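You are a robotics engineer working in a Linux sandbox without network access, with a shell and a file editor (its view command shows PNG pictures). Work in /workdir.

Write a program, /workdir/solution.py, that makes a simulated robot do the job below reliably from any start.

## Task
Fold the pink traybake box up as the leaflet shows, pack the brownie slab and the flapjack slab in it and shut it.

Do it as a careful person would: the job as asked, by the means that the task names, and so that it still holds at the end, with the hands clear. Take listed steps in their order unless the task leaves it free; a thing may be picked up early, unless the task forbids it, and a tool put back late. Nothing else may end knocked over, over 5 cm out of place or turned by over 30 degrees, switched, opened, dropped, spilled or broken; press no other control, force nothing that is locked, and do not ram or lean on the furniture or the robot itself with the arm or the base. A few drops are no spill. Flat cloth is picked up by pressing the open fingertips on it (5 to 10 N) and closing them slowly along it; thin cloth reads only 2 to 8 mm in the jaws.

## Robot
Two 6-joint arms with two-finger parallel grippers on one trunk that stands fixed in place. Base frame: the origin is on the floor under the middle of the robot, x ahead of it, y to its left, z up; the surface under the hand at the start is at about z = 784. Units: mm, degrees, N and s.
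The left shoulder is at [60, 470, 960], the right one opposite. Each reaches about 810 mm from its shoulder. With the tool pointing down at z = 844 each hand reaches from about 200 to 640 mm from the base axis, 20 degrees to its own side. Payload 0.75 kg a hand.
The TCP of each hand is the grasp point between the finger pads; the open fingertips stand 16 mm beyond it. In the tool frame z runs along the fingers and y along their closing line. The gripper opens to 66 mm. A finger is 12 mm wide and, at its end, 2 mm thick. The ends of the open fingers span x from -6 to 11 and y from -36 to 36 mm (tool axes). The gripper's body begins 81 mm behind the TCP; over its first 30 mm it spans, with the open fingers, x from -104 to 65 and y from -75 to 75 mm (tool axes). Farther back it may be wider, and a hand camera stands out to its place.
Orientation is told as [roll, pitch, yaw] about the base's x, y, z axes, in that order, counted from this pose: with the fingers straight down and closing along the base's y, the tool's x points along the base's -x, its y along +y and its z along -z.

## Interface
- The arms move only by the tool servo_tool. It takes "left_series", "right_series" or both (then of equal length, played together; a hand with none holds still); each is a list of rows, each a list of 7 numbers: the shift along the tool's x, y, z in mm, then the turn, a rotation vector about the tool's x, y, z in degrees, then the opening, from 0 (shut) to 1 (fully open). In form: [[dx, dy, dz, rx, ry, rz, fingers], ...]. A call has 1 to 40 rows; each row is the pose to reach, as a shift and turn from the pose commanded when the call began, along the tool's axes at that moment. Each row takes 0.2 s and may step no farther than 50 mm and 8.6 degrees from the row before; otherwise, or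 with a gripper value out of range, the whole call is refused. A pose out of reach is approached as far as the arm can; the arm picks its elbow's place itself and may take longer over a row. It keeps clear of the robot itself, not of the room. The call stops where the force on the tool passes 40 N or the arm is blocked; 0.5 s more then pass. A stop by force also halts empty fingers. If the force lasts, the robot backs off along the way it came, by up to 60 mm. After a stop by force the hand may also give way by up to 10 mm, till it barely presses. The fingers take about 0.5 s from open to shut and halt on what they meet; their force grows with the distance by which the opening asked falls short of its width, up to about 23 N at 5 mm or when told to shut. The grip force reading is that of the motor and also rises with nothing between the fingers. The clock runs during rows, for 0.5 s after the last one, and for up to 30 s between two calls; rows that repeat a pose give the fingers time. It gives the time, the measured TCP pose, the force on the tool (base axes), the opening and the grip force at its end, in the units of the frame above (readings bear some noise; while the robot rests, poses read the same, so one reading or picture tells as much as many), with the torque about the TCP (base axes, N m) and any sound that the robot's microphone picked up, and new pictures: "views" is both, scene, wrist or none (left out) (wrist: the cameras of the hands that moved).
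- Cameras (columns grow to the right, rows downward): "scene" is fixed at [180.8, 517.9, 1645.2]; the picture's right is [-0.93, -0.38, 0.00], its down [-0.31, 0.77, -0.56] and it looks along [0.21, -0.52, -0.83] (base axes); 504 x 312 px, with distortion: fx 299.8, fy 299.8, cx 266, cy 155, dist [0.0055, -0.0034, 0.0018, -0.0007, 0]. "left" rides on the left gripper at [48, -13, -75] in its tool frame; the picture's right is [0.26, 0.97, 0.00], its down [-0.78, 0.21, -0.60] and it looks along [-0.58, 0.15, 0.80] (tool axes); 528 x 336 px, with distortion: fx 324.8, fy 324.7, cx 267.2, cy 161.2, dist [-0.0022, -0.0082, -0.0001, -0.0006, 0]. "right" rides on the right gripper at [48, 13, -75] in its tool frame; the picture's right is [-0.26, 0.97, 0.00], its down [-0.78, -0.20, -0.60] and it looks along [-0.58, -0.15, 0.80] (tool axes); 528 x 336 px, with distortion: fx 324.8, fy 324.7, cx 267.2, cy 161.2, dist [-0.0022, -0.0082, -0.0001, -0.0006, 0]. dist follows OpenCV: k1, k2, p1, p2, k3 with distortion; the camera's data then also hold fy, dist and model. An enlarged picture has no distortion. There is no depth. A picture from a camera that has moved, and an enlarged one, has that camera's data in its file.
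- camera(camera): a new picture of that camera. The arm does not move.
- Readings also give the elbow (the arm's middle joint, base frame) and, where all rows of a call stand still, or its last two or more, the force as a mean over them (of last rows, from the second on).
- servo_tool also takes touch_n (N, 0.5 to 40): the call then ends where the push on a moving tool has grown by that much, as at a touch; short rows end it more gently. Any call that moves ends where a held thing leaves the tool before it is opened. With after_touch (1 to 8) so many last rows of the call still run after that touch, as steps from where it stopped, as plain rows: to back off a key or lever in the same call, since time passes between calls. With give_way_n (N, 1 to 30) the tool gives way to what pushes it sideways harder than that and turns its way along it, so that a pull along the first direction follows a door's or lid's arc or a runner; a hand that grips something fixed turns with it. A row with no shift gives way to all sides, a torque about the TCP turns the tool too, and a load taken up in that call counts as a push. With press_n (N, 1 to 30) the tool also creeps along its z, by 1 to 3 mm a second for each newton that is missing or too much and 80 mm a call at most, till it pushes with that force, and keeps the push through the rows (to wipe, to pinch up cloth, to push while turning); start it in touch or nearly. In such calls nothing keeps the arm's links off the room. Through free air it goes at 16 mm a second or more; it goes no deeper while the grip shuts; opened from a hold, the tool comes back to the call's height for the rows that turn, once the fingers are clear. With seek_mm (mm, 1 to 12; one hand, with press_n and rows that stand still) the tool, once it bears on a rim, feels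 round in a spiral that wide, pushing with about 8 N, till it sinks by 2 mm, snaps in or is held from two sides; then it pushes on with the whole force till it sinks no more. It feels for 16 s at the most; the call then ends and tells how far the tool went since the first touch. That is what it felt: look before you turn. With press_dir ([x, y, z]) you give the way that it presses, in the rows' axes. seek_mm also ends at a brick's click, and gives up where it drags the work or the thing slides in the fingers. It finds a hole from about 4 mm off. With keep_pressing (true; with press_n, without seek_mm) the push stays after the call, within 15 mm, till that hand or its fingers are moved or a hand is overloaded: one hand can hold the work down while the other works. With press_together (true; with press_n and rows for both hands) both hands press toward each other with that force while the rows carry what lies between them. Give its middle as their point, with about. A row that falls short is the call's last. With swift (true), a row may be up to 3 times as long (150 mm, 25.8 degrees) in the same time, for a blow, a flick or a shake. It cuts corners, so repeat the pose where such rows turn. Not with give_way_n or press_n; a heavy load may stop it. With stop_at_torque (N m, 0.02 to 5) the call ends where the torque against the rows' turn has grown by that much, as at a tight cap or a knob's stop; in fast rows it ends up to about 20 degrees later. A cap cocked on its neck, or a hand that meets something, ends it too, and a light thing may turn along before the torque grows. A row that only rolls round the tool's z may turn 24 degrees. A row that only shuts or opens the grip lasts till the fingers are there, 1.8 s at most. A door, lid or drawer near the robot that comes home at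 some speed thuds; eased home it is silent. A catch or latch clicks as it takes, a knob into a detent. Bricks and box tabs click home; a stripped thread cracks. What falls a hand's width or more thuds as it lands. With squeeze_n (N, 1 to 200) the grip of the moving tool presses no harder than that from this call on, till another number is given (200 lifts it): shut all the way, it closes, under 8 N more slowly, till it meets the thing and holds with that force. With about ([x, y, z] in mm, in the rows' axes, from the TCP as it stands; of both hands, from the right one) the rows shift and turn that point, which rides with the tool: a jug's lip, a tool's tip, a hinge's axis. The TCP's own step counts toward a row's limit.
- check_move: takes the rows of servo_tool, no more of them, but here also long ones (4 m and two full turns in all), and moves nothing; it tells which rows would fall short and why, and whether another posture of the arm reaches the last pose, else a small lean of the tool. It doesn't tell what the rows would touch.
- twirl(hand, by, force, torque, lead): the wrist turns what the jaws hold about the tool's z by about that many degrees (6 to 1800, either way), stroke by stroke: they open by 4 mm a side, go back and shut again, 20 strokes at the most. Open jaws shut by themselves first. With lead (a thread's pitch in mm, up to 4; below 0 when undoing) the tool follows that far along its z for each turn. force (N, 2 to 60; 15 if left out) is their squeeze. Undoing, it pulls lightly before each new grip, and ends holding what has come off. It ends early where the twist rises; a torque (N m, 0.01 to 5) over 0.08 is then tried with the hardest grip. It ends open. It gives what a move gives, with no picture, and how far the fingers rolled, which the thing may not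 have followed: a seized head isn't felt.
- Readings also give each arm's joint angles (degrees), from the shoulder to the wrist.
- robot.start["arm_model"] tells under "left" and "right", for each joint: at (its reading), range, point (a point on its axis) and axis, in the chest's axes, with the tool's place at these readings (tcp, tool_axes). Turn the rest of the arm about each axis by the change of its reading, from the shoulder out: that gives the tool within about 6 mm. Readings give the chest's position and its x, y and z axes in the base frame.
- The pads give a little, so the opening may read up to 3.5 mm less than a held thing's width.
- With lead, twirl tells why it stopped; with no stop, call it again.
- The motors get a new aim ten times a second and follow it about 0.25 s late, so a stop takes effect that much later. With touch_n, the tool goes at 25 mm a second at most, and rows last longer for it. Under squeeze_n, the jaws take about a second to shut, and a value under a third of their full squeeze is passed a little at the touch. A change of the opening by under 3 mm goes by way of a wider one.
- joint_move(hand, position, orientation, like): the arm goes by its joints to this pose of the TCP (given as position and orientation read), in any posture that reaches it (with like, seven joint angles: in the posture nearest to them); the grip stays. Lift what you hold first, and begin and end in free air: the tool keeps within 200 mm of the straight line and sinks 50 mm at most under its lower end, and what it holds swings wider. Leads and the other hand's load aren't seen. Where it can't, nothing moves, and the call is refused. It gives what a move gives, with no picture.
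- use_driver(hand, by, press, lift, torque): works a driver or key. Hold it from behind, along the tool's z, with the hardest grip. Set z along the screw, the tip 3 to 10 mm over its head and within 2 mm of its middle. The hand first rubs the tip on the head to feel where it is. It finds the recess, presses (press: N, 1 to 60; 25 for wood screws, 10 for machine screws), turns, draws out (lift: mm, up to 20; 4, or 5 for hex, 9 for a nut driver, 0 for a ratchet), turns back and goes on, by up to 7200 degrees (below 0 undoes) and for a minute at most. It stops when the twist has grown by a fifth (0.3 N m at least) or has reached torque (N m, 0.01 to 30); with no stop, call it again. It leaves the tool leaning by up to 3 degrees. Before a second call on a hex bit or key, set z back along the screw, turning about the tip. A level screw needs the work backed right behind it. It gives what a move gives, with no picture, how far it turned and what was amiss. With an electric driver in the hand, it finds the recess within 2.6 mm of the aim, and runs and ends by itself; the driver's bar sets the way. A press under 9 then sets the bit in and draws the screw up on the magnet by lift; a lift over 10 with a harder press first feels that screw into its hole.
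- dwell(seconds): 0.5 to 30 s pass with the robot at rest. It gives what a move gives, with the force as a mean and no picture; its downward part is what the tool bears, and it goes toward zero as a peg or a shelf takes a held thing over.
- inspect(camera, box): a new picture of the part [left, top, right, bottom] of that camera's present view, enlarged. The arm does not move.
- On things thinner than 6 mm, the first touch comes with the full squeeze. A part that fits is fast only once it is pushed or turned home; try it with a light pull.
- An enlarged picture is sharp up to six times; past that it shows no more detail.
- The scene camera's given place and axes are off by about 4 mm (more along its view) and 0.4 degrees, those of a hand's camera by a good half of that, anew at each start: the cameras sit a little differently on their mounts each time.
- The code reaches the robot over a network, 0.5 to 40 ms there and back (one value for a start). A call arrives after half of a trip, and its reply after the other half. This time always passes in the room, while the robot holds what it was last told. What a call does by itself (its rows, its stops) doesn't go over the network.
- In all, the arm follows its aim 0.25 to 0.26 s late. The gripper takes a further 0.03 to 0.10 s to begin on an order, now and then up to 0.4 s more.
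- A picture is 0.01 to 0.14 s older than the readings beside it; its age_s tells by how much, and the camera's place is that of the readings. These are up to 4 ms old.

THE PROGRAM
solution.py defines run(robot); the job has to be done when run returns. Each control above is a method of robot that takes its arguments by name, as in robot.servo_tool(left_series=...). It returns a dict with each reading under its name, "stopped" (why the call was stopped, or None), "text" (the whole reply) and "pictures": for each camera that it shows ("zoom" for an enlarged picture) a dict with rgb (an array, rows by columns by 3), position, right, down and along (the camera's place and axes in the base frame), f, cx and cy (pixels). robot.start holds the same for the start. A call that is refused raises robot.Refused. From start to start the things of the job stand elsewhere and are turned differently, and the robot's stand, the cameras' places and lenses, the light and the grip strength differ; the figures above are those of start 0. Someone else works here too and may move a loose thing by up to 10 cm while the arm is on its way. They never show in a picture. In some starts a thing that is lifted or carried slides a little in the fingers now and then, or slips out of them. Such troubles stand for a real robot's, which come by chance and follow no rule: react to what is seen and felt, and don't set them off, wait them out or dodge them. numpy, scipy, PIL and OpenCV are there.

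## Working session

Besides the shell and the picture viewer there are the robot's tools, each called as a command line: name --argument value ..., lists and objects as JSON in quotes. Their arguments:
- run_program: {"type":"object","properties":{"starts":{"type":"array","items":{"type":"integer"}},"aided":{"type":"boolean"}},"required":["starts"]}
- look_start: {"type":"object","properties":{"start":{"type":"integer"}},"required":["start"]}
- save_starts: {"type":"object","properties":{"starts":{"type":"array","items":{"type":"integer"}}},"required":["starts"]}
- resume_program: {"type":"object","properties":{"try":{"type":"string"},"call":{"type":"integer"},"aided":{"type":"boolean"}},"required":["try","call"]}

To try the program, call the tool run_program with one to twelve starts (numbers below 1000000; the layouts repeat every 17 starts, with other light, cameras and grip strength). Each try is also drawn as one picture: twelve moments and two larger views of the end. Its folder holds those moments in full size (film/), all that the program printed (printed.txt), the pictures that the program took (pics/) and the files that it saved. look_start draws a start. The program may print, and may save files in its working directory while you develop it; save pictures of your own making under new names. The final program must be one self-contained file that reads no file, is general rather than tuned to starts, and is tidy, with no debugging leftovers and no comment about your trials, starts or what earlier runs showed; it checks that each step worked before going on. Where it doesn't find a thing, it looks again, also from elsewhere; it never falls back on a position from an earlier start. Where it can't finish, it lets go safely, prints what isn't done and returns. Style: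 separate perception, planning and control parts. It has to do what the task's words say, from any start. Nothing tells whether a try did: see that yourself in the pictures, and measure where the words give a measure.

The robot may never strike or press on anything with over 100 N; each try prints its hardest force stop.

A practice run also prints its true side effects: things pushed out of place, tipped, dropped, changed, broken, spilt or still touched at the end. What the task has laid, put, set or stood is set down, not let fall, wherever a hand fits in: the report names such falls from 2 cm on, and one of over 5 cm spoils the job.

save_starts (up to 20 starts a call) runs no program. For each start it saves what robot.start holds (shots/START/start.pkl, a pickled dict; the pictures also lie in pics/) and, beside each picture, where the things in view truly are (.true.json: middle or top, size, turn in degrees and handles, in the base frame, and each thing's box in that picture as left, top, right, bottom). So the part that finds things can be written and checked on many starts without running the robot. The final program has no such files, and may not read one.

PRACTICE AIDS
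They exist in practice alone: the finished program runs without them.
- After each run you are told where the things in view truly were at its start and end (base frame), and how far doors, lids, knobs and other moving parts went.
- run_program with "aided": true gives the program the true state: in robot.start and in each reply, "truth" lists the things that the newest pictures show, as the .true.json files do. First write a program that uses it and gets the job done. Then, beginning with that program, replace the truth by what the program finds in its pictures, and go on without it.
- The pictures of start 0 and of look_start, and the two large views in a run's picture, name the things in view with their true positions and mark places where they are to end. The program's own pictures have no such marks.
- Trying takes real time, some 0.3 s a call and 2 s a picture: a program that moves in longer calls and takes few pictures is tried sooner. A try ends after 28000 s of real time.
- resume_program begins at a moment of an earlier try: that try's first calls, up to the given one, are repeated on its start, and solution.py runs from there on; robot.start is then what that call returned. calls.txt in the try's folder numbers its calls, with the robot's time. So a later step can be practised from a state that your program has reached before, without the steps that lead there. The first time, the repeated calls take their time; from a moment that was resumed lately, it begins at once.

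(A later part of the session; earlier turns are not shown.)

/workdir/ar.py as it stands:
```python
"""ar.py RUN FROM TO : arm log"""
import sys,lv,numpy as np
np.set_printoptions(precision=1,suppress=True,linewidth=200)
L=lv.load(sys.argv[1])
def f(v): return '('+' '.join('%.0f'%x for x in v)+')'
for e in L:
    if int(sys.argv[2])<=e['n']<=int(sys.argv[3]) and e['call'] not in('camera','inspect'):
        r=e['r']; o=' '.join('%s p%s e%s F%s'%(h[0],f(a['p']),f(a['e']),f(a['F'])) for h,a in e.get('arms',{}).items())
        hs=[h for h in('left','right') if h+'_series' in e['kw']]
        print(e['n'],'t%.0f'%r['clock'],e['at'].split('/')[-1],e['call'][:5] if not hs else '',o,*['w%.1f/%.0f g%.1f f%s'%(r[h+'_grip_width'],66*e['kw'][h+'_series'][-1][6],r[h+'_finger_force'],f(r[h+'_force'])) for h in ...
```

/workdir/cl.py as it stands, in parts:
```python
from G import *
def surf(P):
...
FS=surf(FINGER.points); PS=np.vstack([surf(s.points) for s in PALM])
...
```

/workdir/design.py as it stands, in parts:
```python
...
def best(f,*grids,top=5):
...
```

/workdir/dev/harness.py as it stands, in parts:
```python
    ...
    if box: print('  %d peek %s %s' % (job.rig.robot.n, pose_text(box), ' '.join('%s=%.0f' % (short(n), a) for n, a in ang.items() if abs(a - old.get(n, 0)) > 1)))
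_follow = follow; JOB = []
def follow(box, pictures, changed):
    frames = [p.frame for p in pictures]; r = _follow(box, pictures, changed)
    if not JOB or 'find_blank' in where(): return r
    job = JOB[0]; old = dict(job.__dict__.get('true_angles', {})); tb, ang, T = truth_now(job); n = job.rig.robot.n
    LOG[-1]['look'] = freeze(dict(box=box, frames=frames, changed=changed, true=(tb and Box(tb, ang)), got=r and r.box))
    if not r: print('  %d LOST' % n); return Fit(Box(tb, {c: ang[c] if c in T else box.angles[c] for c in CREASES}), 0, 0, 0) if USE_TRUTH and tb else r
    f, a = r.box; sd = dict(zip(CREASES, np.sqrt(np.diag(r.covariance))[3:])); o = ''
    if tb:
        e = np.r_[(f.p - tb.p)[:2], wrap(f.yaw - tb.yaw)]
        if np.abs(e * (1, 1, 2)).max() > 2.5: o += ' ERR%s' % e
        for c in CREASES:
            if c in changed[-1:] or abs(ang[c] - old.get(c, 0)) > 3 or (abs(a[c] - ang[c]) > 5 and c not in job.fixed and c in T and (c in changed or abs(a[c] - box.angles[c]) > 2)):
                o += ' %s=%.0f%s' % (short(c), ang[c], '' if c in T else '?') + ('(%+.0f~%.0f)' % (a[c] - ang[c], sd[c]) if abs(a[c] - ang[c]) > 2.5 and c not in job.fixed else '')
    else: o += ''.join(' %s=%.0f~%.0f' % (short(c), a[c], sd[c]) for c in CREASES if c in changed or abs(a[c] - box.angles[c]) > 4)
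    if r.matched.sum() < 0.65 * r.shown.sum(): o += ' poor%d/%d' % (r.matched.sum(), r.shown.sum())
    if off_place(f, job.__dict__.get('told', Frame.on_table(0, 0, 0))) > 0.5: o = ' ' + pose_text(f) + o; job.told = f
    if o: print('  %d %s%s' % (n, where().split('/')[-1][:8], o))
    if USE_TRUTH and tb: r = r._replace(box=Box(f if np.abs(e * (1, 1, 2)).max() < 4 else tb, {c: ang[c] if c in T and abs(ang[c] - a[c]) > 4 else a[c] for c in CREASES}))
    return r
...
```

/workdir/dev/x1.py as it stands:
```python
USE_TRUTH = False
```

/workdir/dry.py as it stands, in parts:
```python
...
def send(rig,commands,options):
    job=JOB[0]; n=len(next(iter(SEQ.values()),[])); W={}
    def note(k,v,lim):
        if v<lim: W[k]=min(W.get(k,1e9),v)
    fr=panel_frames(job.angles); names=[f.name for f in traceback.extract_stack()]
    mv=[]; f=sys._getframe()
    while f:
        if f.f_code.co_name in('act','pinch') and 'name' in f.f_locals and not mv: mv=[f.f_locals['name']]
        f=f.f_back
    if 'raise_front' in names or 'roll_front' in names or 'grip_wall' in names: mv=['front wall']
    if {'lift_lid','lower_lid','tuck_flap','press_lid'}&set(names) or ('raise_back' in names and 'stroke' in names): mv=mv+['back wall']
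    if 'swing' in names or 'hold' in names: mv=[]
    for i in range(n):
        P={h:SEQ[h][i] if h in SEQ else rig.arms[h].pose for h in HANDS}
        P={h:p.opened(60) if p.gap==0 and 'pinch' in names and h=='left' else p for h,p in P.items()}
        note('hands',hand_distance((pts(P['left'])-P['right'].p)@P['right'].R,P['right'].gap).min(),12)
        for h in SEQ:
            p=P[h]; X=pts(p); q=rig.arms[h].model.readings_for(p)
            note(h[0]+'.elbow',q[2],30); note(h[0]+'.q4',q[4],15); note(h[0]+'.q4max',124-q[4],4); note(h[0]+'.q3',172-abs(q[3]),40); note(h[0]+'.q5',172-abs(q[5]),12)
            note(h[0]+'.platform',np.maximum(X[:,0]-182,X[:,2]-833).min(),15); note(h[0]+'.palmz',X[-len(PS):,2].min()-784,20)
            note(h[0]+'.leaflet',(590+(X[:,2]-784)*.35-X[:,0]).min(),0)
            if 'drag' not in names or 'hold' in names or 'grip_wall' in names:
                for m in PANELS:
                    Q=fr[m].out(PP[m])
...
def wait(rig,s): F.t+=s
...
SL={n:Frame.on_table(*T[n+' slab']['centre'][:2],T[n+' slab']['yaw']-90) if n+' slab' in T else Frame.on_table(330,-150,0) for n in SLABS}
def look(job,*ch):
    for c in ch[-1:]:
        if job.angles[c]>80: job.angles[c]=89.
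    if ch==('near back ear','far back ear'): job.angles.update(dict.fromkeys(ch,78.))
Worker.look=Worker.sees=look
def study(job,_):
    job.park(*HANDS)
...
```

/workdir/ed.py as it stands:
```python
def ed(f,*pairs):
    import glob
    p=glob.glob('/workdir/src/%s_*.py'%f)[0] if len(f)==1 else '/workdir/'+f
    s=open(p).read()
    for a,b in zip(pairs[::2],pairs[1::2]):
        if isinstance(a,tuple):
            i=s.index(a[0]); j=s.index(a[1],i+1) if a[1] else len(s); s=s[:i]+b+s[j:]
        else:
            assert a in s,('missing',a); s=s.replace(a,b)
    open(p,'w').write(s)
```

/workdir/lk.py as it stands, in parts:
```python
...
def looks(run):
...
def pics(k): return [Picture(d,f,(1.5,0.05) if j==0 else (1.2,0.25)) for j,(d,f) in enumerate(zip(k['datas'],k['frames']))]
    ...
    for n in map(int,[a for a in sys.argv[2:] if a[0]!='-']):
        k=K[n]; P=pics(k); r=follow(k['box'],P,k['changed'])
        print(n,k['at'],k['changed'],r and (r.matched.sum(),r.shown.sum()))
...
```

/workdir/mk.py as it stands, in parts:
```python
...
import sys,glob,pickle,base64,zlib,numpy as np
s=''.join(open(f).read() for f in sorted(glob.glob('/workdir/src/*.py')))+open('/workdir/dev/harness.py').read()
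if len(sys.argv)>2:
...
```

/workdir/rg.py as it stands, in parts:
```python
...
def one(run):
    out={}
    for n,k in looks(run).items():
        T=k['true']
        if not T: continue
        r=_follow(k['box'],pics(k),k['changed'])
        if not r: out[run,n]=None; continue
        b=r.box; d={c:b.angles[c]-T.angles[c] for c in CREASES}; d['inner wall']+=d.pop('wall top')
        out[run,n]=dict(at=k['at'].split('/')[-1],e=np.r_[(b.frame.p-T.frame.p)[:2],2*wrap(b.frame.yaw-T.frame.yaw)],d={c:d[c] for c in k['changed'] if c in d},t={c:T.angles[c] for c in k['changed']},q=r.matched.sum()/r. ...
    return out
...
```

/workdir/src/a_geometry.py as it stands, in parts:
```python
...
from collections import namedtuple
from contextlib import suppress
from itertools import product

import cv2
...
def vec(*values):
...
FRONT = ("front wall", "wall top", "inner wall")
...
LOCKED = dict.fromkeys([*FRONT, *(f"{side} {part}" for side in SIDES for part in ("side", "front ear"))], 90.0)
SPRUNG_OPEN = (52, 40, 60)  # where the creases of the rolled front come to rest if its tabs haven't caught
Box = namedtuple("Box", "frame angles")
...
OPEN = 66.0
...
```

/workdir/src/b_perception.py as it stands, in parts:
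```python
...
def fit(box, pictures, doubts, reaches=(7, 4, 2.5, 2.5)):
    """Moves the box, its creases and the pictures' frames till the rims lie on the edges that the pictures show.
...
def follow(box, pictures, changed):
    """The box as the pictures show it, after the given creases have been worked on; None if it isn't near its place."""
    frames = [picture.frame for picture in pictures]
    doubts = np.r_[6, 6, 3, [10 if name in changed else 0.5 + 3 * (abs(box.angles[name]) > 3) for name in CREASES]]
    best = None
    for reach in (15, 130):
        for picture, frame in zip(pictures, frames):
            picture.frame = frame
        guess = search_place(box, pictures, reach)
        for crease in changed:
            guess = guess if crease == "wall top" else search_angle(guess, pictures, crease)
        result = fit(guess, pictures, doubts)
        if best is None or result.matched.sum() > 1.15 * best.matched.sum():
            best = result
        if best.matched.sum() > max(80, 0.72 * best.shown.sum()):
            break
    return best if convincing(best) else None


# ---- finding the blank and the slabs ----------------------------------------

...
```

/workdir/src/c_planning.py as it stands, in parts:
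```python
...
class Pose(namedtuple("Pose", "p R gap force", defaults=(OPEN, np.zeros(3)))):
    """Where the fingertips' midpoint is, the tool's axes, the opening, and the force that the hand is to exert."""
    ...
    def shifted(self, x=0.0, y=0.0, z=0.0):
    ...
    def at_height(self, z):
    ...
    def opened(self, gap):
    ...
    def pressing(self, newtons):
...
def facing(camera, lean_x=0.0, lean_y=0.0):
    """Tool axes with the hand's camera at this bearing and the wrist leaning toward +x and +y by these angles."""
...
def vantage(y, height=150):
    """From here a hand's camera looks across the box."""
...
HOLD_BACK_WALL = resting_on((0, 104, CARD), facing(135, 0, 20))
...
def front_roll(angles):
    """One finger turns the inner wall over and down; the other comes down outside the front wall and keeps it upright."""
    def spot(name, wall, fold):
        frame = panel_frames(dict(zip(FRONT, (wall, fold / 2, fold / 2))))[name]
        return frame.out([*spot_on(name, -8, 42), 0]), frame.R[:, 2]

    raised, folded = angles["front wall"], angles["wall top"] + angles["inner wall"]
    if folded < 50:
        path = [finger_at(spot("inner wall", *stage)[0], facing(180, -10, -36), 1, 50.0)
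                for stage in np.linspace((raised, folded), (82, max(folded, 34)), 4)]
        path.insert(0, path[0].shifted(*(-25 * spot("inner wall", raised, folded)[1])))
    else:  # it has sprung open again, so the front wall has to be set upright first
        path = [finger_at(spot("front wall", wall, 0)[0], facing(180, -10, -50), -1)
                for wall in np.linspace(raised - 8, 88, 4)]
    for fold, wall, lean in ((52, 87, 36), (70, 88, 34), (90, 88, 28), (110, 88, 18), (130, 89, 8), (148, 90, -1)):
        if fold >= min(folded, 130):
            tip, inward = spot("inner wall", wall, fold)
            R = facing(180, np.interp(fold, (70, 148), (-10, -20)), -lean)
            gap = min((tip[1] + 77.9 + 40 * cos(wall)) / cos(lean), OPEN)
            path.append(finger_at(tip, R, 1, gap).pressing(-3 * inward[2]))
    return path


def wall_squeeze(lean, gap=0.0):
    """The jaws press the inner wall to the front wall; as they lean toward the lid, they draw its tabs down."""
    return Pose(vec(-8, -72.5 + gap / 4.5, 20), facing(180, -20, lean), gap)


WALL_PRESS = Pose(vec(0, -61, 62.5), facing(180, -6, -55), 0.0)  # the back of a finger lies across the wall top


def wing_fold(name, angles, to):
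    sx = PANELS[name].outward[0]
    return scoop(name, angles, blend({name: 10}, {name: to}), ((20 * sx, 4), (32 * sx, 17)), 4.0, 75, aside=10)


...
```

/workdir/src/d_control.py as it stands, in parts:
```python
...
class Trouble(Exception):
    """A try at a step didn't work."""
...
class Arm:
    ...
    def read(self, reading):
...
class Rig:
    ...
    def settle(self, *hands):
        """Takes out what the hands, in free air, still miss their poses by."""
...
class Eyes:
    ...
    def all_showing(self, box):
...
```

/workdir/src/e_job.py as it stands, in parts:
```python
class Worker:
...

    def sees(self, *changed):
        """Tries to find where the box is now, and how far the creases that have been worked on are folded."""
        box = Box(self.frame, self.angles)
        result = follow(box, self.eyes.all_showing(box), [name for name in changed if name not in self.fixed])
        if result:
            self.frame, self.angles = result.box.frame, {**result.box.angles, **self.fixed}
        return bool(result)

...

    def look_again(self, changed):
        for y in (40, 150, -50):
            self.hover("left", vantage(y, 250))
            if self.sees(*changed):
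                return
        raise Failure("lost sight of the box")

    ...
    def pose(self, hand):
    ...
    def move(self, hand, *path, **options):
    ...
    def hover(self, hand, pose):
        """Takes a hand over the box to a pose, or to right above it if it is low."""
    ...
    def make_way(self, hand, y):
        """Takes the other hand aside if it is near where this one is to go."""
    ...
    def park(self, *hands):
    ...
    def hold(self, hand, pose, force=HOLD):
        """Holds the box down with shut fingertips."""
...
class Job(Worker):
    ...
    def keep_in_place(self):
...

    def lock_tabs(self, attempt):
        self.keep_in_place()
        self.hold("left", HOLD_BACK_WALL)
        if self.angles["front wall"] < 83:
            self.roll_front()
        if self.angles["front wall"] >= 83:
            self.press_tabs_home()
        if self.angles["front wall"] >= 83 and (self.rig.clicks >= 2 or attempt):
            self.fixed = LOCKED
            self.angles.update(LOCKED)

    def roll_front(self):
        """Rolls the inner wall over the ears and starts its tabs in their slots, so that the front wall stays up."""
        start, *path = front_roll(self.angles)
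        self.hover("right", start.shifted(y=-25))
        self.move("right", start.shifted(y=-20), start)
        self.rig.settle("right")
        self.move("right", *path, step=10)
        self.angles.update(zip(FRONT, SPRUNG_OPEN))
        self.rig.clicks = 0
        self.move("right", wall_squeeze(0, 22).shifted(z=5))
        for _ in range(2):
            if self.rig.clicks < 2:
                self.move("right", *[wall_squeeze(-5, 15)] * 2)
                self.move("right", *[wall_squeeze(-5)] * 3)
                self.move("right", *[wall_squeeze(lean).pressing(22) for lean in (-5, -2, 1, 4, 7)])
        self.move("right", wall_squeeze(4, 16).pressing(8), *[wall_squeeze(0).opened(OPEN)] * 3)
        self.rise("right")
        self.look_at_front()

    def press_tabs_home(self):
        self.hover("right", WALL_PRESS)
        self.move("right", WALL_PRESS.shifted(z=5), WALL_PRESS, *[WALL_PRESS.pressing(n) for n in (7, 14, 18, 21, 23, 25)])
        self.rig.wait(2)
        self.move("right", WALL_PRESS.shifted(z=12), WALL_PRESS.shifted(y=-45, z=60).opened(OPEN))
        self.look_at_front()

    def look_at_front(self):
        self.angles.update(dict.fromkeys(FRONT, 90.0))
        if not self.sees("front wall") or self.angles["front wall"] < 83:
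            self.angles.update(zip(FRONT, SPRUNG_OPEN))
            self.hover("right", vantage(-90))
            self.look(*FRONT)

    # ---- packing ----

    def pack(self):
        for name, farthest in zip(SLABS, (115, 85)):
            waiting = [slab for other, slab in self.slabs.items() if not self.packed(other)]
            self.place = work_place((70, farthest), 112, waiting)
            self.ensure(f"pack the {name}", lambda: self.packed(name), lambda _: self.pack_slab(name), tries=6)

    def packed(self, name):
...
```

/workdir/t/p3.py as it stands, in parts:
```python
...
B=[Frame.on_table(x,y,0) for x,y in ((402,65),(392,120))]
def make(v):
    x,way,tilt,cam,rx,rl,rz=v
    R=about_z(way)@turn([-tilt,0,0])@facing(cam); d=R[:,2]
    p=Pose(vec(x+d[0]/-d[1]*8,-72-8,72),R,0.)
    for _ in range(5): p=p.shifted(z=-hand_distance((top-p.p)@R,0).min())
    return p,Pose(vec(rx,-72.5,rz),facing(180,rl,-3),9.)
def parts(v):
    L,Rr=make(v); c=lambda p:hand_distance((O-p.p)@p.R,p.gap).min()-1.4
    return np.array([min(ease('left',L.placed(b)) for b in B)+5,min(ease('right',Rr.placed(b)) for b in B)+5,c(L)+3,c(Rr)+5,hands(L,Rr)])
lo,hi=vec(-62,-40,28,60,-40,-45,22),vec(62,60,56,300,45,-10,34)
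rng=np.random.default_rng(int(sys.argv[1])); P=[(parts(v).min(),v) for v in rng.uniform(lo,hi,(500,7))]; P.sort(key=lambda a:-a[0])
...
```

```bash
cd /workdir && mkdir -p keep/r61 && cp src/*.py keep/r61/ && python3 - <<'E'
from ed import ed
ed('a','from contextlib import suppress\n','from contextlib import suppress\nfrom copy import copy\n')
ed('b','''    frames = [picture.frame for picture in pictures]
    doubts''','    doubts','''        for picture, frame in zip(pictures, frames):
            picture.frame = frame
''','','result = fit(guess, pictures, doubts)','result = fit(guess, [copy(picture) for picture in pictures], doubts)',
'''# ---- finding the blank and the slabs''','''def follow_likeliest(boxes, pictures, changed):
    """As `follow`, from whichever of several guesses the pictures bear out best."""
    results = filter(None, (follow(box, pictures, changed) for box in boxes))
    return max(results, key=lambda result: 3 * result.matched.sum() - result.shown.sum(), default=None)


# ---- finding the blank and the slabs''')
ed('c',('def wall_squeeze','def wing_fold'),'''def wall_squeeze(lean, gap=0.0):
    """The jaws press the inner wall to the front wall. Leaning outward they lift its tabs, leaning inward they lower them."""
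    return Pose(vec(-9, -71.5, 24), facing(180, -30, lean), gap)


WALL_PRESS = Pose(vec(39, -80, 65.5), facing(92, 16, 43), 0.0)  # the shut fingers lie across the wall top


''','(-10, -20)), -lean)','(-10, -26)), -lean)')
ed('e',('    def sees(self','    def look_again'),'''    def sees(self, *changed, guesses=({},)):
        """Tries to find where the box is now, and how far the creases that have been worked on are folded."""
        boxes = [Box(self.frame, {**self.angles, **guess}) for guess in guesses]
        free = [name for name in changed if name not in self.fixed]
        result = follow_likeliest(boxes, self.eyes.all_showing(boxes[0]), free)
        if result:
            self.frame, self.angles = result.box.frame, {**result.box.angles, **self.fixed}
        return bool(result)

    def look(self, *changed, guesses=({},)):
        if not self.sees(*changed, guesses=guesses):
            raise Trouble("the box doesn't look as it should")

''',('    def lock_tabs','    # ---- packing'),'''    def lock_tabs(self, attempt):
        self.keep_in_place()
        if self.angles["front wall"] < 83:
            self.roll_front()
            self.bear_on_wall()
            self.move("right", wall_squeeze(3), *[wall_squeeze(0, 30)] * 3)
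        else:
            self.park("right")
            self.bear_on_wall()
        self.rig.wait(2)
        self.move("left", WALL_PRESS.shifted(z=10), WALL_PRESS.shifted(y=70, z=45))
        self.make_way("right", -50)
        self.move("right", *[self.pose("right").opened(OPEN)] * 2)
        self.hover("right", vantage(-90))
        self.look(*FRONT, guesses=(SPRUNG_OPEN, LOCKED))
        if self.angles["front wall"] >= 83 and (self.rig.clicks >= 2 or attempt):
            self.fixed = LOCKED
            self.angles.update(LOCKED)

    def roll_front(self):
        """The right hand rolls the inner wall over the ears and holds it there, with its tabs over their slots."""
        self.hold("left", HOLD_BACK_WALL)
        start, *path = front_roll(self.angles)
        self.hover("right", start.shifted(y=-25))
        self.move("right", start.shifted(y=-20), start)
        self.rig.settle("right")
        self.move("right", *path, wall_squeeze(-2, 22).shifted(y=4), step=10)
        self.angles.update(SPRUNG_OPEN)
        self.rig.clicks = 0
        for _ in range(4):
            self.move("right", wall_squeeze(-4, 12), wall_squeeze(-14), wall_squeeze(-14), wall_squeeze(-2))
            if self.rig.arms["right"].width < 10.3:
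                return
            self.move("right", *[wall_squeeze(0, 17)] * 2)
        raise Trouble("the inner wall doesn't come close to the front wall")

    def bear_on_wall(self):
        """The left hand presses on the wall top, which drives the tabs home."""
        self.hover("left", WALL_PRESS.shifted(y=70, z=45))
        self.move("left", WALL_PRESS.shifted(y=70, z=45), WALL_PRESS.shifted(z=14))
        self.rig.settle("left")
        self.move("left", WALL_PRESS.shifted(z=5), *[WALL_PRESS.pressing(n) for n in (0, 7, 14, 18, 21, 23, 25)])

''')
ed('a','SPRUNG_OPEN = (52, 40, 60)  # where the creases of the rolled front come to rest if its tabs haven\'t caught','SPRUNG_OPEN = dict(zip(FRONT, (52, 45, 60)))  # where the rolled front comes to rest if its tabs haven\'t caught')
ed('dry.py','def look(job,*ch):\n','def look(job,*ch,guesses=({},)):\n    job.angles.update(guesses[-1])\n',"    if ch==('near back ear','far back ear'): job.angles.update(dict.fromkeys(ch,78.))\n","    if ch==('near back ear','far back ear'): job.angles.update(dict.fromkeys(ch,78.))\n    return True\n","or 'roll_front' in names","or 'lock_tabs' in names","gap).min(),12)","gap).min(),16)")
ed('dev/harness.py','_follow = follow; JOB = []\ndef follow(box, pictures, changed):\n    frames = [p.frame for p in pictures]; r = _follow(box, pictures, changed)','_follow = follow; _likeliest = follow_likeliest; JOB = []\ndef follow_likeliest(boxes, pictures, changed):\n    frames = [p.frame for p in pictures]; r = _likeliest(boxes, pictures, changed); box = boxes[-1]','dict(box=box, frames','dict(box=box, boxes=boxes, frames')
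ed('rg.py',"_follow(k['box'],","pv._likeliest(k.get('boxes',[k['box']]),")
ed('lk.py',"r=follow(k['box'],","r=follow_likeliest(k.get('boxes',[k['box']]),")
E
python3 mk.py dev/x1.py && python3 dry.py 5 2>&1 | sed -n '/== lock_front/,/== fold_lid/p'
```

```text
== lock_front 0 t619
   lock_front/lock_tabs/roll_front r:NFE=-6
   lock_front/lock_tabs/bear_on_wall l:FFE=1
   lock_front/lock_tabs hands=11 r:NFE=-4
   lock_front/lock_tabs hands=15
   lock_front/lock_tabs/hover hands=15
== pack 0 t676
   sight_from_above/hover/rise r:NS=-1
   pack_slab/set_down/carry r:FR=2 r:WT=2
   sight_from_above/hover/rise r:FR=2 r:WT=2 r:FS=-2
== fold_lid_panels 0 t728
```

```bash
cd /workdir && python3 - <<'E'
from ed import ed
ed('e','wall_squeeze(3), *[wall_squeeze(0, 30)] * 3','wall_squeeze(2), *[wall_squeeze(-3, 30)] * 3')
E
cat > t/h.py <<'E'
import sys; sys.path.insert(0,"/workdir")
from lk import *
import pv
for run in ('61_73','61_76','61_81','61_82','61_79'):
    o=[]
    for n,k in looks(run).items():
        if 'look_at_front' not in k['at']: continue
        rs=[pv._follow(Box(k['box'].frame,{**k['box'].angles,**g}),pics(k),list(FRONT)) for g in (SPRUNG_OPEN,LOCKED)]
        o.append('%d T%.0f:'%(n,k['true'].angles['front wall'])+'/'.join('%.0f(%.0f)'%(r.box.angles['front wall'],3*r.matched.sum()-r.shown.sum()) if r else '-' for r in rs))
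    print(run,'  '.join(o))
E
python3 t/h.py; echo "STEPS=['lock_front']; VERBOSE=8" > dev/x2.py; python3 mk.py dev/x2.py 61_73 raise_front
```

```text
61_73 361 T52:53(618)/92(451)  365 T52:52(903)/51(880)  382 T52:52(678)/95(472)  389 T47:48(707)/87(586)
61_76 355 T52:52(467)/91(268)  359 T52:52(735)/52(719)  377 T90:91(402)/91(408)  385 T90:90(626)/90(649)
61_81 346 T52:53(505)/53(492)  350 T52:53(664)/53(753)  365 T90:91(504)/91(490)  373 T90:90(643)/90(651)
61_82 360 T52:53(419)/92(264)  363 T52:52(697)/52(705)  381 T90:90(383)/91(392)  389 T90:94(566)/89(624)
61_79 353 T90:91(503)/91(505)  361 T90:90(637)/90(653)
resume 061_start73 call 332
```

resume_program --try "061_start73" --call 332 --aided true

```text
start 73: the program ran to its end; ended at 874 s after 131 calls; force stops 0; side effects: none; picture: runs/063_start73/film.png
truly, at the start (base frame, mm): pink traybake box middle [383.0, 44.0, 785.0], turned -20.0 degrees; brownie slab middle [400.0, -236.0, 793.0], turned 171.0 degrees; pink traybake box inside top [384.0, 45.0, 787.0], turned -20.0 degrees; flapjack slab middle [558.0, -186.0, 793.0], turned -142.0 degrees; pink traybake box left side middle [279.0, 82.0, 785.0], turned to -0.0 degrees (shut 90.0, open 0.0); pink traybake box back wall middle [420.0, 144.0, 785.0], turned to -0.0 degrees (shut 90.0, open 0.0); pink traybake box left back ear middle [314.0, 178.0, 785.0], turned to 0.0 degrees (shut 90.0, open 0.0); pink traybake box left front ear middle [244.0, -15.0, 785.0], turned to -0.0 degrees (shut 90.0, open 0.0); pink traybake box front wall middle [347.0, -56.0, 785.0], turned to -0.0 degrees (shut 90.0, open 0.0); pink traybake box right side middle [488.0, 6.0, 785.0], turned to -0.0 degrees (shut 90.0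, open 0.0); pink traybake box wall top middle [336.0, -87.0, 785.0], turned to -0.0 degrees (shut 90.0, open 0.0); pink traybake box right back ear middle [523.0, 102.0, 785.0], turned to 0.0 degrees (shut 90.0, open 0.0); pink traybake box lid middle [454.0, 239.0, 785.0], turned to 0.0 degrees (shut 90.0, open 0.0); pink traybake box left lid wing middle [362.0, 276.0, 785.0], turned to 0.0 degrees (shut 90.0, open 0.0); pink traybake box inner wall middle [325.0, -118.0, 785.0], turned to 0.0 degrees (shut 90.0, open 0.0); pink traybake box right front ear middle [453.0, -91.0, 785.0], turned to -0.0 degrees (shut 90.0, open 0.0)
truly, at the end (base frame, mm): pink traybake box middle [374.0, 93.0, 785.0], turned 8.0 degrees; brownie slab middle [400.0, -236.0, 793.0], turned 171.0 degrees; pink traybake box inside top [374.0, 95.0, 787.0], turned 8.0 degrees; flapjack slab middle [558.0, -186.0, 793.0], turned -142.0 degrees; pink traybake box inner wall middle [387.0, 8.0, 849.0], turned to 70.8 degrees (shut 90.0, open 0.0); pink traybake box left front ear middle [332.0, 11.0, 816.0], turned to 85.7 degrees (shut 90.0, open 0.0); pink traybake box left back ear middle [311.0, 160.0, 816.0], turned to 85.3 degrees (shut 90.0, open 0.0); pink traybake box wall top middle [390.0, -19.0, 835.0], turned to 36.7 degrees (shut 90.0, open 0.0); pink traybake box left side middle [292.0, 81.0, 815.0], turned to 87.9 degrees (shut 90.0, open 0.0); pink traybake box front wall middle [388.0, -1.0, 808.0], turned to 51.8 degrees (shut 90.0, open 0.0); pink traybake box back wall middle [359.0, 198.0, 785.0], turned to -0.1 degrees (shut 90.0, open 0.0); pink traybake box left lid wing middle [245.0, 287.0, 785.0], turned to 0.4 degrees (shut 90.0, open 0.0); pink traybake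 box right back ear middle [416.0, 176.0, 816.0], turned to 84.7 degrees (shut 90.0, open 0.0); pink traybake box right front ear middle [438.0, 26.0, 816.0], turned to 86.5 degrees (shut 90.0, open 0.0); pink traybake box lid middle [344.0, 298.0, 785.0], turned to 0.0 degrees (shut 90.0, open 0.0); pink traybake box right side middle [456.0, 105.0, 815.0], turned to 87.1 degrees (shut 90.0, open 0.0)
truly, parts that move: pink traybake box left side turns from 90 (shut) to 0 (open) degrees: -0 at the start, -0 to 147.4 on the way, 87.9 at the end; pink traybake box back wall turns from 90 (shut) to 0 (open) degrees: -0 at the start, -1.6 to 0.7 on the way, -0.1 at the end; pink traybake box left back ear turns from 90 (shut) to 0 (open) degrees: 0 at the start, -29.7 to 146 on the way, 85.3 at the end; pink traybake box left front ear turns from 90 (shut) to 0 (open) degrees: -0 at the start, -29.8 to 143 on the way, 85.7 at the end; pink traybake box front wall turns from 90 (shut) to 0 (open) degrees: -0 at the start, -0.2 to 90.4 on the way, 51.8 at the end; pink traybake box right side turns from 90 (shut) to 0 (open) degrees: -0 at the start, -0 to 145.6 on the way, 87.1 at the end; pink traybake box wall top turns from 90 (shut) to 0 (open) degrees: -0 at the start, -0.2 to 66.2 on the way, 36.7 at the end; pink traybake box right back ear turns from 90 (shut) to 0 (open) degrees: 0 at the start, -25.6 to 144.4 on the way, 84.7 at the end
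```

```bash
cd /workdir; ./oo.sh 63; python3 ar.py 63_73 345 372 | cut -c1-150
```

```text
## 063_start73
=lock_fron |336 drag (396 88 -0.9) FR=46 |338 drag (396 71 -0.9) |STOP 347 roll_front r left |369 lock_tab FR=52 WT=36(+14~2) IW=68(-14~2) |400 lock_tab (388 79 3.4) WT=37(+16~2) IW=70(-15~2) |431 lock_tab (382 85 5.7) WT=37(+15~2) IW=71(-14~2) |462 lock_tab (376 89 7.9) WT=37(+15~2) IW=71(-14~1)
EXC Failure("couldn't lock the inner wall's tabs") [('lock_front' 1726) ('ensure' 1411)] |463 peek (376 88 7.9)
345 t662 roll_front  r p(-9 -189 54) e(-3 -2 -2) F(0 0 0) w50.1/50 g0.1 f(-0 -1 -2)  
346 t664 settle  r p(-5 -185 58) e(1 2 2) F(0 0 0) w50.1/50 g0.0 f(-1 -0 -0)  
347 t670 roll_front   w25.5/22 g2.2 f(-3 -7 0)  stopped in row 27 (right hand): the held thing left the tool
348 t671 roll_front  r p(-2 -66 23) e(7 1 -1) F(0 0 0) w0.0/0 g26.0 f(1 -1 18) w20.4/22 g2.3 f(2 0 1)  
349 t673 roll_front  r p(-5 -74 20) e(4 -3 -4) F(0 0 0) w8.1/0 g30.5 f(-1 -3 0)  
350 t676 rise  l p(-2 105 102) e(-2 1 -2) F(0 0 0) w0.0/0 g25.2 f(-2 1 -1)  
351 t676 hover joint   
352 t678 hover   w0.0/0 g25.6 f(-5 3 0)  
353 t679 hover  l p(38 -11 110) e(-1 -1 -0) F(0 0 0) w0.0/0 g25.8 f(-2 2 -0)  
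354 t681 bear_on_wall  l p(36 -81 81) e(-3 -1 2) F(0 0 0) w0.0/0 g26.5 f(2 -2 -1)  
355 t682 settle  l p(40 -79 80) e(1 1 1) F(0 0 0) w0.0/0 g25.6 f(-2 1 0)  
356 t685 bear_on_wall  l p(38 -83 64) e(-1 -3 -2) F(0 0 -25) w0.0/0 g25.5 f(-1 -2 24)  
357 t686 lock_tabs  r p(-12 -70 18) e(-3 2 -6) F(0 0 0) w30.5/30 g0.8 f(-2 -1 -1)  
358 t689 lock_tabs dwell   
359 t691 lock_tabs  l p(43 -10 108) e(4 0 -3) F(0 0 0) w0.0/0 g25.7 f(5 -4 1)  
360 t693 hover   w65.8/66 g0.1 f(6 -4 -0)  
361 t695 hover   w65.8/66 g0.0 f(5 -4 -0)  
362 t697 hover  l p(-99 119 150) e(1 -1 -0) F(0 0 0) w65.8/66 g0.1 f(2 -2 -0)  
363 t699 lock_tabs  r p(-8 -69 21) e(1 2 -3) F(0 0 0) w65.8/66 g0.2 f(0 0 -0)  
364 t701 rise  r p(-8 -71 100) e(1 0 -7) F(0 0 0) w65.8/66 g0.0 f(1 3 -1)  
365 t702 hover joint   
366 t704 hover  r p(-100 -89 150) e(0 1 -0) F(0 0 0) w65.8/66 g0.2 f(4 6 0)  
370 t709 hover   w65.8/66 g0.0 f(1 -1 3)  
371 t710 hover  l p(-1 103 94) e(-1 -1 -0) F(0 0 0) w65.8/66 g0.1 f(-0 0 -1)  
```

```bash
cd /workdir && python3 - <<'E'
s=open('t/p3.py').read()
i=s.index('def make'); j=s.index('def parts')
s=s[:i]+'''def make(v):
    x,lx,ly,cam,rx,rl,rz=v
    return Pose(vec(x,-69,62),facing(cam,lx,ly),0.),Pose(vec(rx,-72,rz),facing(int(sys.argv[2]),rl,-3),9.)
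'''+s[j:]
s=s.replace("vec(-62,-40,28,60,-40,-45,22),vec(62,60,56,300,45,-10,34)","vec(0,-15,0,60,-40,-45,22),vec(66,25,int(sys.argv[3]),120,20,-10,34)").replace("P[:5]","P[:3]").replace("(500,7)","(250,7)")
open('t/p4.py','w').write(s)
E
export OMP_NUM_THREADS=1; echo "x lx ly cam rx rl rz | easeL easeR boxL boxR hands"; for m in 22 30; do (python3 t/p4.py 1 180 $m > /tmp/a1 & python3 t/p4.py 2 0 $m > /tmp/a2; wait); echo "max ly $m; cam180 then cam0"; cat /tmp/a1 /tmp/a2; done
```

```text
x lx ly cam rx rl rz | easeL easeR boxL boxR hands
max ly 22; cam180 then cam0
[ 53.   6.  22.  77.  -2. -40.  32.] [18. 40. 18. 17. 17.] [ 53. -69.  62.]
[ 53.   6.  22.  79.  -2. -40.  33.] [18. 41. 18. 18. 18.] [ 53. -69.  62.]
[ 53.   6.  21.  77.  -1. -41.  31.] [18. 38. 18. 17. 17.] [ 53. -69.  62.]
[ 48.   7.  22.  60. -12. -34.  31.] [20. 39. 19. 20. 19.] [ 48. -69.  62.]
[ 21.  17.  22. 100.  -0. -45.  26.] [13. 15. 41. 13. 13.] [ 21. -69.  62.]
[ 48.   8.  22.  60.  -0. -40.  29.] [19. 23. 18. 19. 19.] [ 48. -69.  62.]
max ly 30; cam180 then cam0
[ 36.  17.  30.  83.  -4. -36.  32.] [23. 41. 21. 22. 21.] [ 36. -69.  62.]
[ 40.  17.  30.  85.  -6. -33.  28.] [20. 41. 20. 22. 20.] [ 40. -69.  62.]
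[ 39.  15.  29.  82.  -2. -38.  34.] [23. 41. 21. 22. 21.] [ 39. -69.  62.]
[ 41.  12.  28.  64. -15. -33.  34.] [26. 36. 21. 21. 21.] [ 41. -69.  62.]
[ 33.  19.  30.  72.   5. -43.  29.] [21. 24. 21. 21. 21.] [ 33. -69.  62.]
[ 34.  18.  30.  76.  -4. -38.  33.] [20. 33. 21. 21. 21.] [ 34. -69.  62.]
```

```bash
cd /workdir && python3 - <<'E'
from ed import ed
ed('c',('def wall_squeeze','def wing_fold'),'''def wall_squeeze(lean, gap=0.0):
    """The jaws press the inner wall to the front wall; as they lean outward, they lift its tabs."""
    return Pose(vec(-8, -71.5, 27), facing(180, -34, lean), gap)


WALL_PRESS = Pose(vec(48, -68, 62), facing(80, 10, 25), 0.0)  # the shut fingertips stand on the inner wall's top edge


''')
ed('e',('    def lock_tabs','        self.make_way("right", -50)'),'''    def lock_tabs(self, attempt):
        self.keep_in_place()
        if self.angles["front wall"] < 83:
            self.roll_front()
        else:
            self.park("right")
        self.press_tabs_home()
''','''                return
            self.move("right", *[wall_squeeze(0, 17)] * 2)''','''                self.move("right", wall_squeeze(-2, self.rig.arms["right"].width + 0.4)._replace(force=vec(0, 2, -6)))
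                return
            self.move("right", *[wall_squeeze(0, 17)] * 2)''',('    def bear_on_wall','    # ---- packing'),'''    def press_tabs_home(self):
        """The left hand presses the inner wall down till its tabs click."""
        aside = WALL_PRESS.shifted(y=70, z=40)
        self.hover("left", aside)
        self.move("left", aside, WALL_PRESS.shifted(z=14))
        self.rig.settle("left")
        for y in (0, 4, -4):
            spot = WALL_PRESS.shifted(y=y)
            self.move("left", spot.shifted(z=12), spot.shifted(z=6), *[spot.pressing(n) for n in (0, 7, 14, 18, 21, 23, 25)])
            self.rig.wait(2)
            self.move("left", spot, spot.shifted(z=12))
            if self.rig.clicks >= 2:
                break
        self.move("left", aside)

''')
E
python3 mk.py dev/x1.py && python3 dry.py 5 2>&1 | sed -n '/== lock_front/,/== pack/p'; python3 mk.py dev/x2.py 61_73 raise_front
```

```text
== lock_front 0 t619
   lock_front/lock_tabs/roll_front r:NFE=-6
   lock_front/lock_tabs/roll_front r:NFE=-2
   lock_front/lock_tabs/press_tabs_home hands=14
   lock_tabs/press_tabs_home/settle hands=14
   lock_front/lock_tabs/press_tabs_home hands=14 l:FFE=3
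   lock_front/lock_tabs/press_tabs_home l:FFE=3 hands=14
== pack 0 t678
resume 061_start73 call 332
```

resume_program --try "061_start73" --call 332 --aided true

```text
start 73: the program ran to its end; ended at 714 s after 44 calls; force stops 0; side effects: none; picture: runs/064_start73/film.png
truly, at the start (base frame, mm): pink traybake box middle [383.0, 44.0, 785.0], turned -20.0 degrees; brownie slab middle [400.0, -236.0, 793.0], turned 171.0 degrees; pink traybake box inside top [384.0, 45.0, 787.0], turned -20.0 degrees; flapjack slab middle [558.0, -186.0, 793.0], turned -142.0 degrees; pink traybake box left side middle [279.0, 82.0, 785.0], turned to -0.0 degrees (shut 90.0, open 0.0); pink traybake box back wall middle [420.0, 144.0, 785.0], turned to -0.0 degrees (shut 90.0, open 0.0); pink traybake box left back ear middle [314.0, 178.0, 785.0], turned to 0.0 degrees (shut 90.0, open 0.0); pink traybake box left front ear middle [244.0, -15.0, 785.0], turned to -0.0 degrees (shut 90.0, open 0.0); pink traybake box front wall middle [347.0, -56.0, 785.0], turned to -0.0 degrees (shut 90.0, open 0.0); pink traybake box right side middle [488.0, 6.0, 785.0], turned to -0.0 degrees (shut 90.0, open 0.0); pink traybake box wall top middle [336.0, -87.0, 785.0], turned to -0.0 degrees (shut 90.0, open 0.0); pink traybake box right back ear middle [523.0, 102.0, 785.0], turned to 0.0 degrees (shut 90.0, open 0.0); pink traybake box lid middle [454.0, 239.0, 785.0], turned to 0.0 degrees (shut 90.0, open 0.0); pink traybake box left lid wing middle [362.0, 276.0, 785.0], turned to 0.0 degrees (shut 90.0, open 0.0); pink traybake box inner wall middle [325.0, -118.0, 785.0], turned to 0.0 degrees (shut 90.0, open 0.0); pink traybake box right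 front ear middle [453.0, -91.0, 785.0], turned to -0.0 degrees (shut 90.0, open 0.0)
truly, at the end (base frame, mm): pink traybake box middle [393.0, 76.0, 785.0], turned 0.0 degrees; brownie slab middle [400.0, -236.0, 793.0], turned 171.0 degrees; pink traybake box inside top [393.0, 78.0, 787.0], turned 0.0 degrees; flapjack slab middle [558.0, -186.0, 793.0], turned -142.0 degrees; pink traybake box left front ear middle [341.0, 2.0, 815.0], turned to 89.6 degrees (shut 90.0, open 0.0); pink traybake box wall top middle [393.0, 2.0, 844.0], turned to 84.8 degrees (shut 90.0, open 0.0); pink traybake box left back ear middle [341.0, 151.0, 815.0], turned to 85.5 degrees (shut 90.0, open 0.0); pink traybake box left side middle [311.0, 76.0, 815.0], turned to 89.1 degrees (shut 90.0, open 0.0); pink traybake box front wall middle [393.0, -1.0, 815.0], turned to 89.5 degrees (shut 90.0, open 0.0); pink traybake box inner wall middle [393.0, 6.0, 816.0], turned to 94.5 degrees (shut 90.0, open 0.0); pink traybake box left lid wing middle [294.0, 287.0, 785.0], turned to 0.5 degrees (shut 90.0, open 0.0); pink traybake box back wall middle [393.0, 182.0, 785.0], turned to -0.0 degrees (shut 90.0, open 0.0); pink traybake box right front ear middle [446.0, 3.0, 815.0], turned to 89.6 degrees (shut 90.0, open 0.0); pink traybake box right back ear middle [446.0, 152.0, 815.0], turned to 84.9 degrees (shut 90.0, open 0.0); pink traybake box lid middle [393.0, 283.0, 785.0], turned to 0.0 degrees (shut 90.0, open 0.0); pink traybake box right side middle [475.0, 76.0, 815.0], turned to 89.1 degrees (shut 90.0, open 0.0)
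truly, parts that move: pink traybake box left side turns from 90 (shut) to 0 (open) degrees: -0 at the start, -0 to 89.1 on the way, 89.1 at the end; pink traybake box back wall turns from 90 (shut) to 0 (open) degrees: -0 at the start, -0.2 to 0.1 on the way, -0 at the end; pink traybake box left back ear turns from 90 (shut) to 0 (open) degrees: 0 at the start, 0 to 86.1 on the way, 85.5 at the end; pink traybake box left front ear turns from 90 (shut) to 0 (open) degrees: -0 at the start, -0 to 89.9 on the way, 89.6 at the end; pink traybake box front wall turns from 90 (shut) to 0 (open) degrees: -0 at the start, -0 to 90.3 on the way, 89.5 at the end; pink traybake box right side turns from 90 (shut) to 0 (open) degrees: -0 at the start, -0 to 89.1 on the way, 89.1 at the end; pink traybake box wall top turns from 90 (shut) to 0 (open) degrees: -0 at the start, -0 to 86 on the way, 84.8 at the end; pink traybake box right back ear turns from 90 (shut) to 0 (open) degrees: 0 at the start, 0 to 85.5 on the way, 84.9 at the end
```

```bash
cd /workdir; ./oo.sh 64; python3 ar.py 64_73 349 368 | cut -c1-150
```

```text
## 064_start73
=lock_fron |336 drag (396 93 -1) FR=46 |343 drag (395 71 -1.1) |STOP 352 roll_front r left |SOUND 362 click click |370 lock_tab r [-14 -70 19] err [-6 1 -8] w66 |376 lock_tab FR=90 WT=85(-22~5) IW=94(-6~6) NS=89 NFE=90(-4~1) FFE=90 =end
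349 t668 hover  r p(-7 -213 138) e(-0 -0 0) F(0 0 0) w50.1/50 g0.0 f(-1 -1 1)  
350 t670 roll_front  r p(-7 -190 55) e(-0 -2 0) F(0 0 0) w50.1/50 g0.1 f(-1 -0 -2)  
351 t671 settle  r p(-6 -186 55) e(0 1 -0) F(0 0 0) w50.1/50 g0.0 f(0 0 -1)  
352 t677 roll_front   w25.5/22 g1.8 f(-2 -4 2)  stopped in row 28 (right hand): the held thing left the tool
353 t678 roll_front  r p(-6 -66 27) e(2 2 -0) F(0 0 0) w0.0/0 g26.2 f(-1 -1 18) w20.4/22 g2.6 f(2 3 3)  
354 t680 roll_front  r p(-6 -73 25) e(2 -2 -2) F(0 0 0) w8.1/0 g29.5 f(-0 -1 -0)  
355 t682 roll_front  r p(-9 -73 20) e(-1 -2 -7) F(-0 2 -6) w9.0/8 g2.5 f(0 -3 3)  
356 t684 rise  l p(-0 104 101) e(-0 0 -4) F(0 0 0) w0.0/0 g26.1 f(2 -1 -0)  
357 t685 hover joint   
358 t686 hover   w0.0/0 g25.8 f(-6 3 0)  
359 t688 hover  l p(49 3 107) e(1 1 2) F(0 0 0) w0.0/0 g25.8 f(-3 2 -1)  
360 t690 press_tabs_home  l p(48 -67 75) e(-0 1 -1) F(0 0 0) w0.0/0 g25.6 f(-1 1 -1)  
361 t691 settle  l p(49 -68 77) e(1 -0 1) F(0 0 0) w0.0/0 g24.9 f(-0 0 -0)  
362 t694 press_tabs_home  l p(49 -67 61) e(1 1 -1) F(0 0 -25) w0.0/0 g26.0 f(1 -0 25)  
363 t696 press_tabs_home dwell   
364 t698 press_tabs_home  l p(50 -68 75) e(2 0 1) F(0 0 0) w0.0/0 g26.0 f(6 -5 1)  
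365 t700 press_tabs_home  l p(48 1 102) e(-0 -1 0) F(0 0 0) w0.0/0 g26.1 f(2 -1 -1)  
366 t701 rise  l p(49 0 108) e(1 -2 2) F(0 0 0) w0.0/0 g25.6 f(5 -3 0)  
367 t704 hover   w65.8/66 g0.0 f(6 -5 -1)  
368 t706 hover   w65.8/66 g0.1 f(4 -4 -1)  
```

```bash
cd /workdir && python3 - <<'E'
from ed import ed
ed('e','''        self.move("right", *[self.pose("right").opened(OPEN)] * 2)
        self.hover("right", vantage(-90))''','''        self.hover("right", vantage(-90))''',('        for y in (0, 4, -4):','    # ---- packing'),'''        for spot in (WALL_PRESS.shifted(y=y) for y in (0, 4, -4)):
            self.move("left", self.pose("left").pressing(0).at_height(spot.p[2] + 12), spot.shifted(z=12), spot.shifted(z=6),
                      *[spot.pressing(newtons) for newtons in (0, 7, 14, 18, 21, 23, 25)])
            if self.rig.clicks >= 2:
                break
        self.move("right", *[self.pose("right").pressing(0).opened(OPEN)] * 2)
        self.rig.wait(2)
        self.move("left", spot, spot.shifted(z=12), aside)

''')
E
python3 mk.py dev/x1.py && python3 dry.py 5 2>&1 | sed -n '/== lock_front/,/== pack/p'; python3 mk.py dev/x2.py 61_73 raise_front
```

```text
== lock_front 0 t619
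   lock_front/lock_tabs/roll_front r:NFE=-6
   lock_front/lock_tabs/roll_front r:NFE=-2
   lock_front/lock_tabs/press_tabs_home hands=14
   lock_tabs/press_tabs_home/settle hands=14
   lock_front/lock_tabs/press_tabs_home hands=14 l:FFE=3
   lock_front/lock_tabs/press_tabs_home l:FFE=3 hands=14
== pack 0 t678
resume 061_start73 call 332
```

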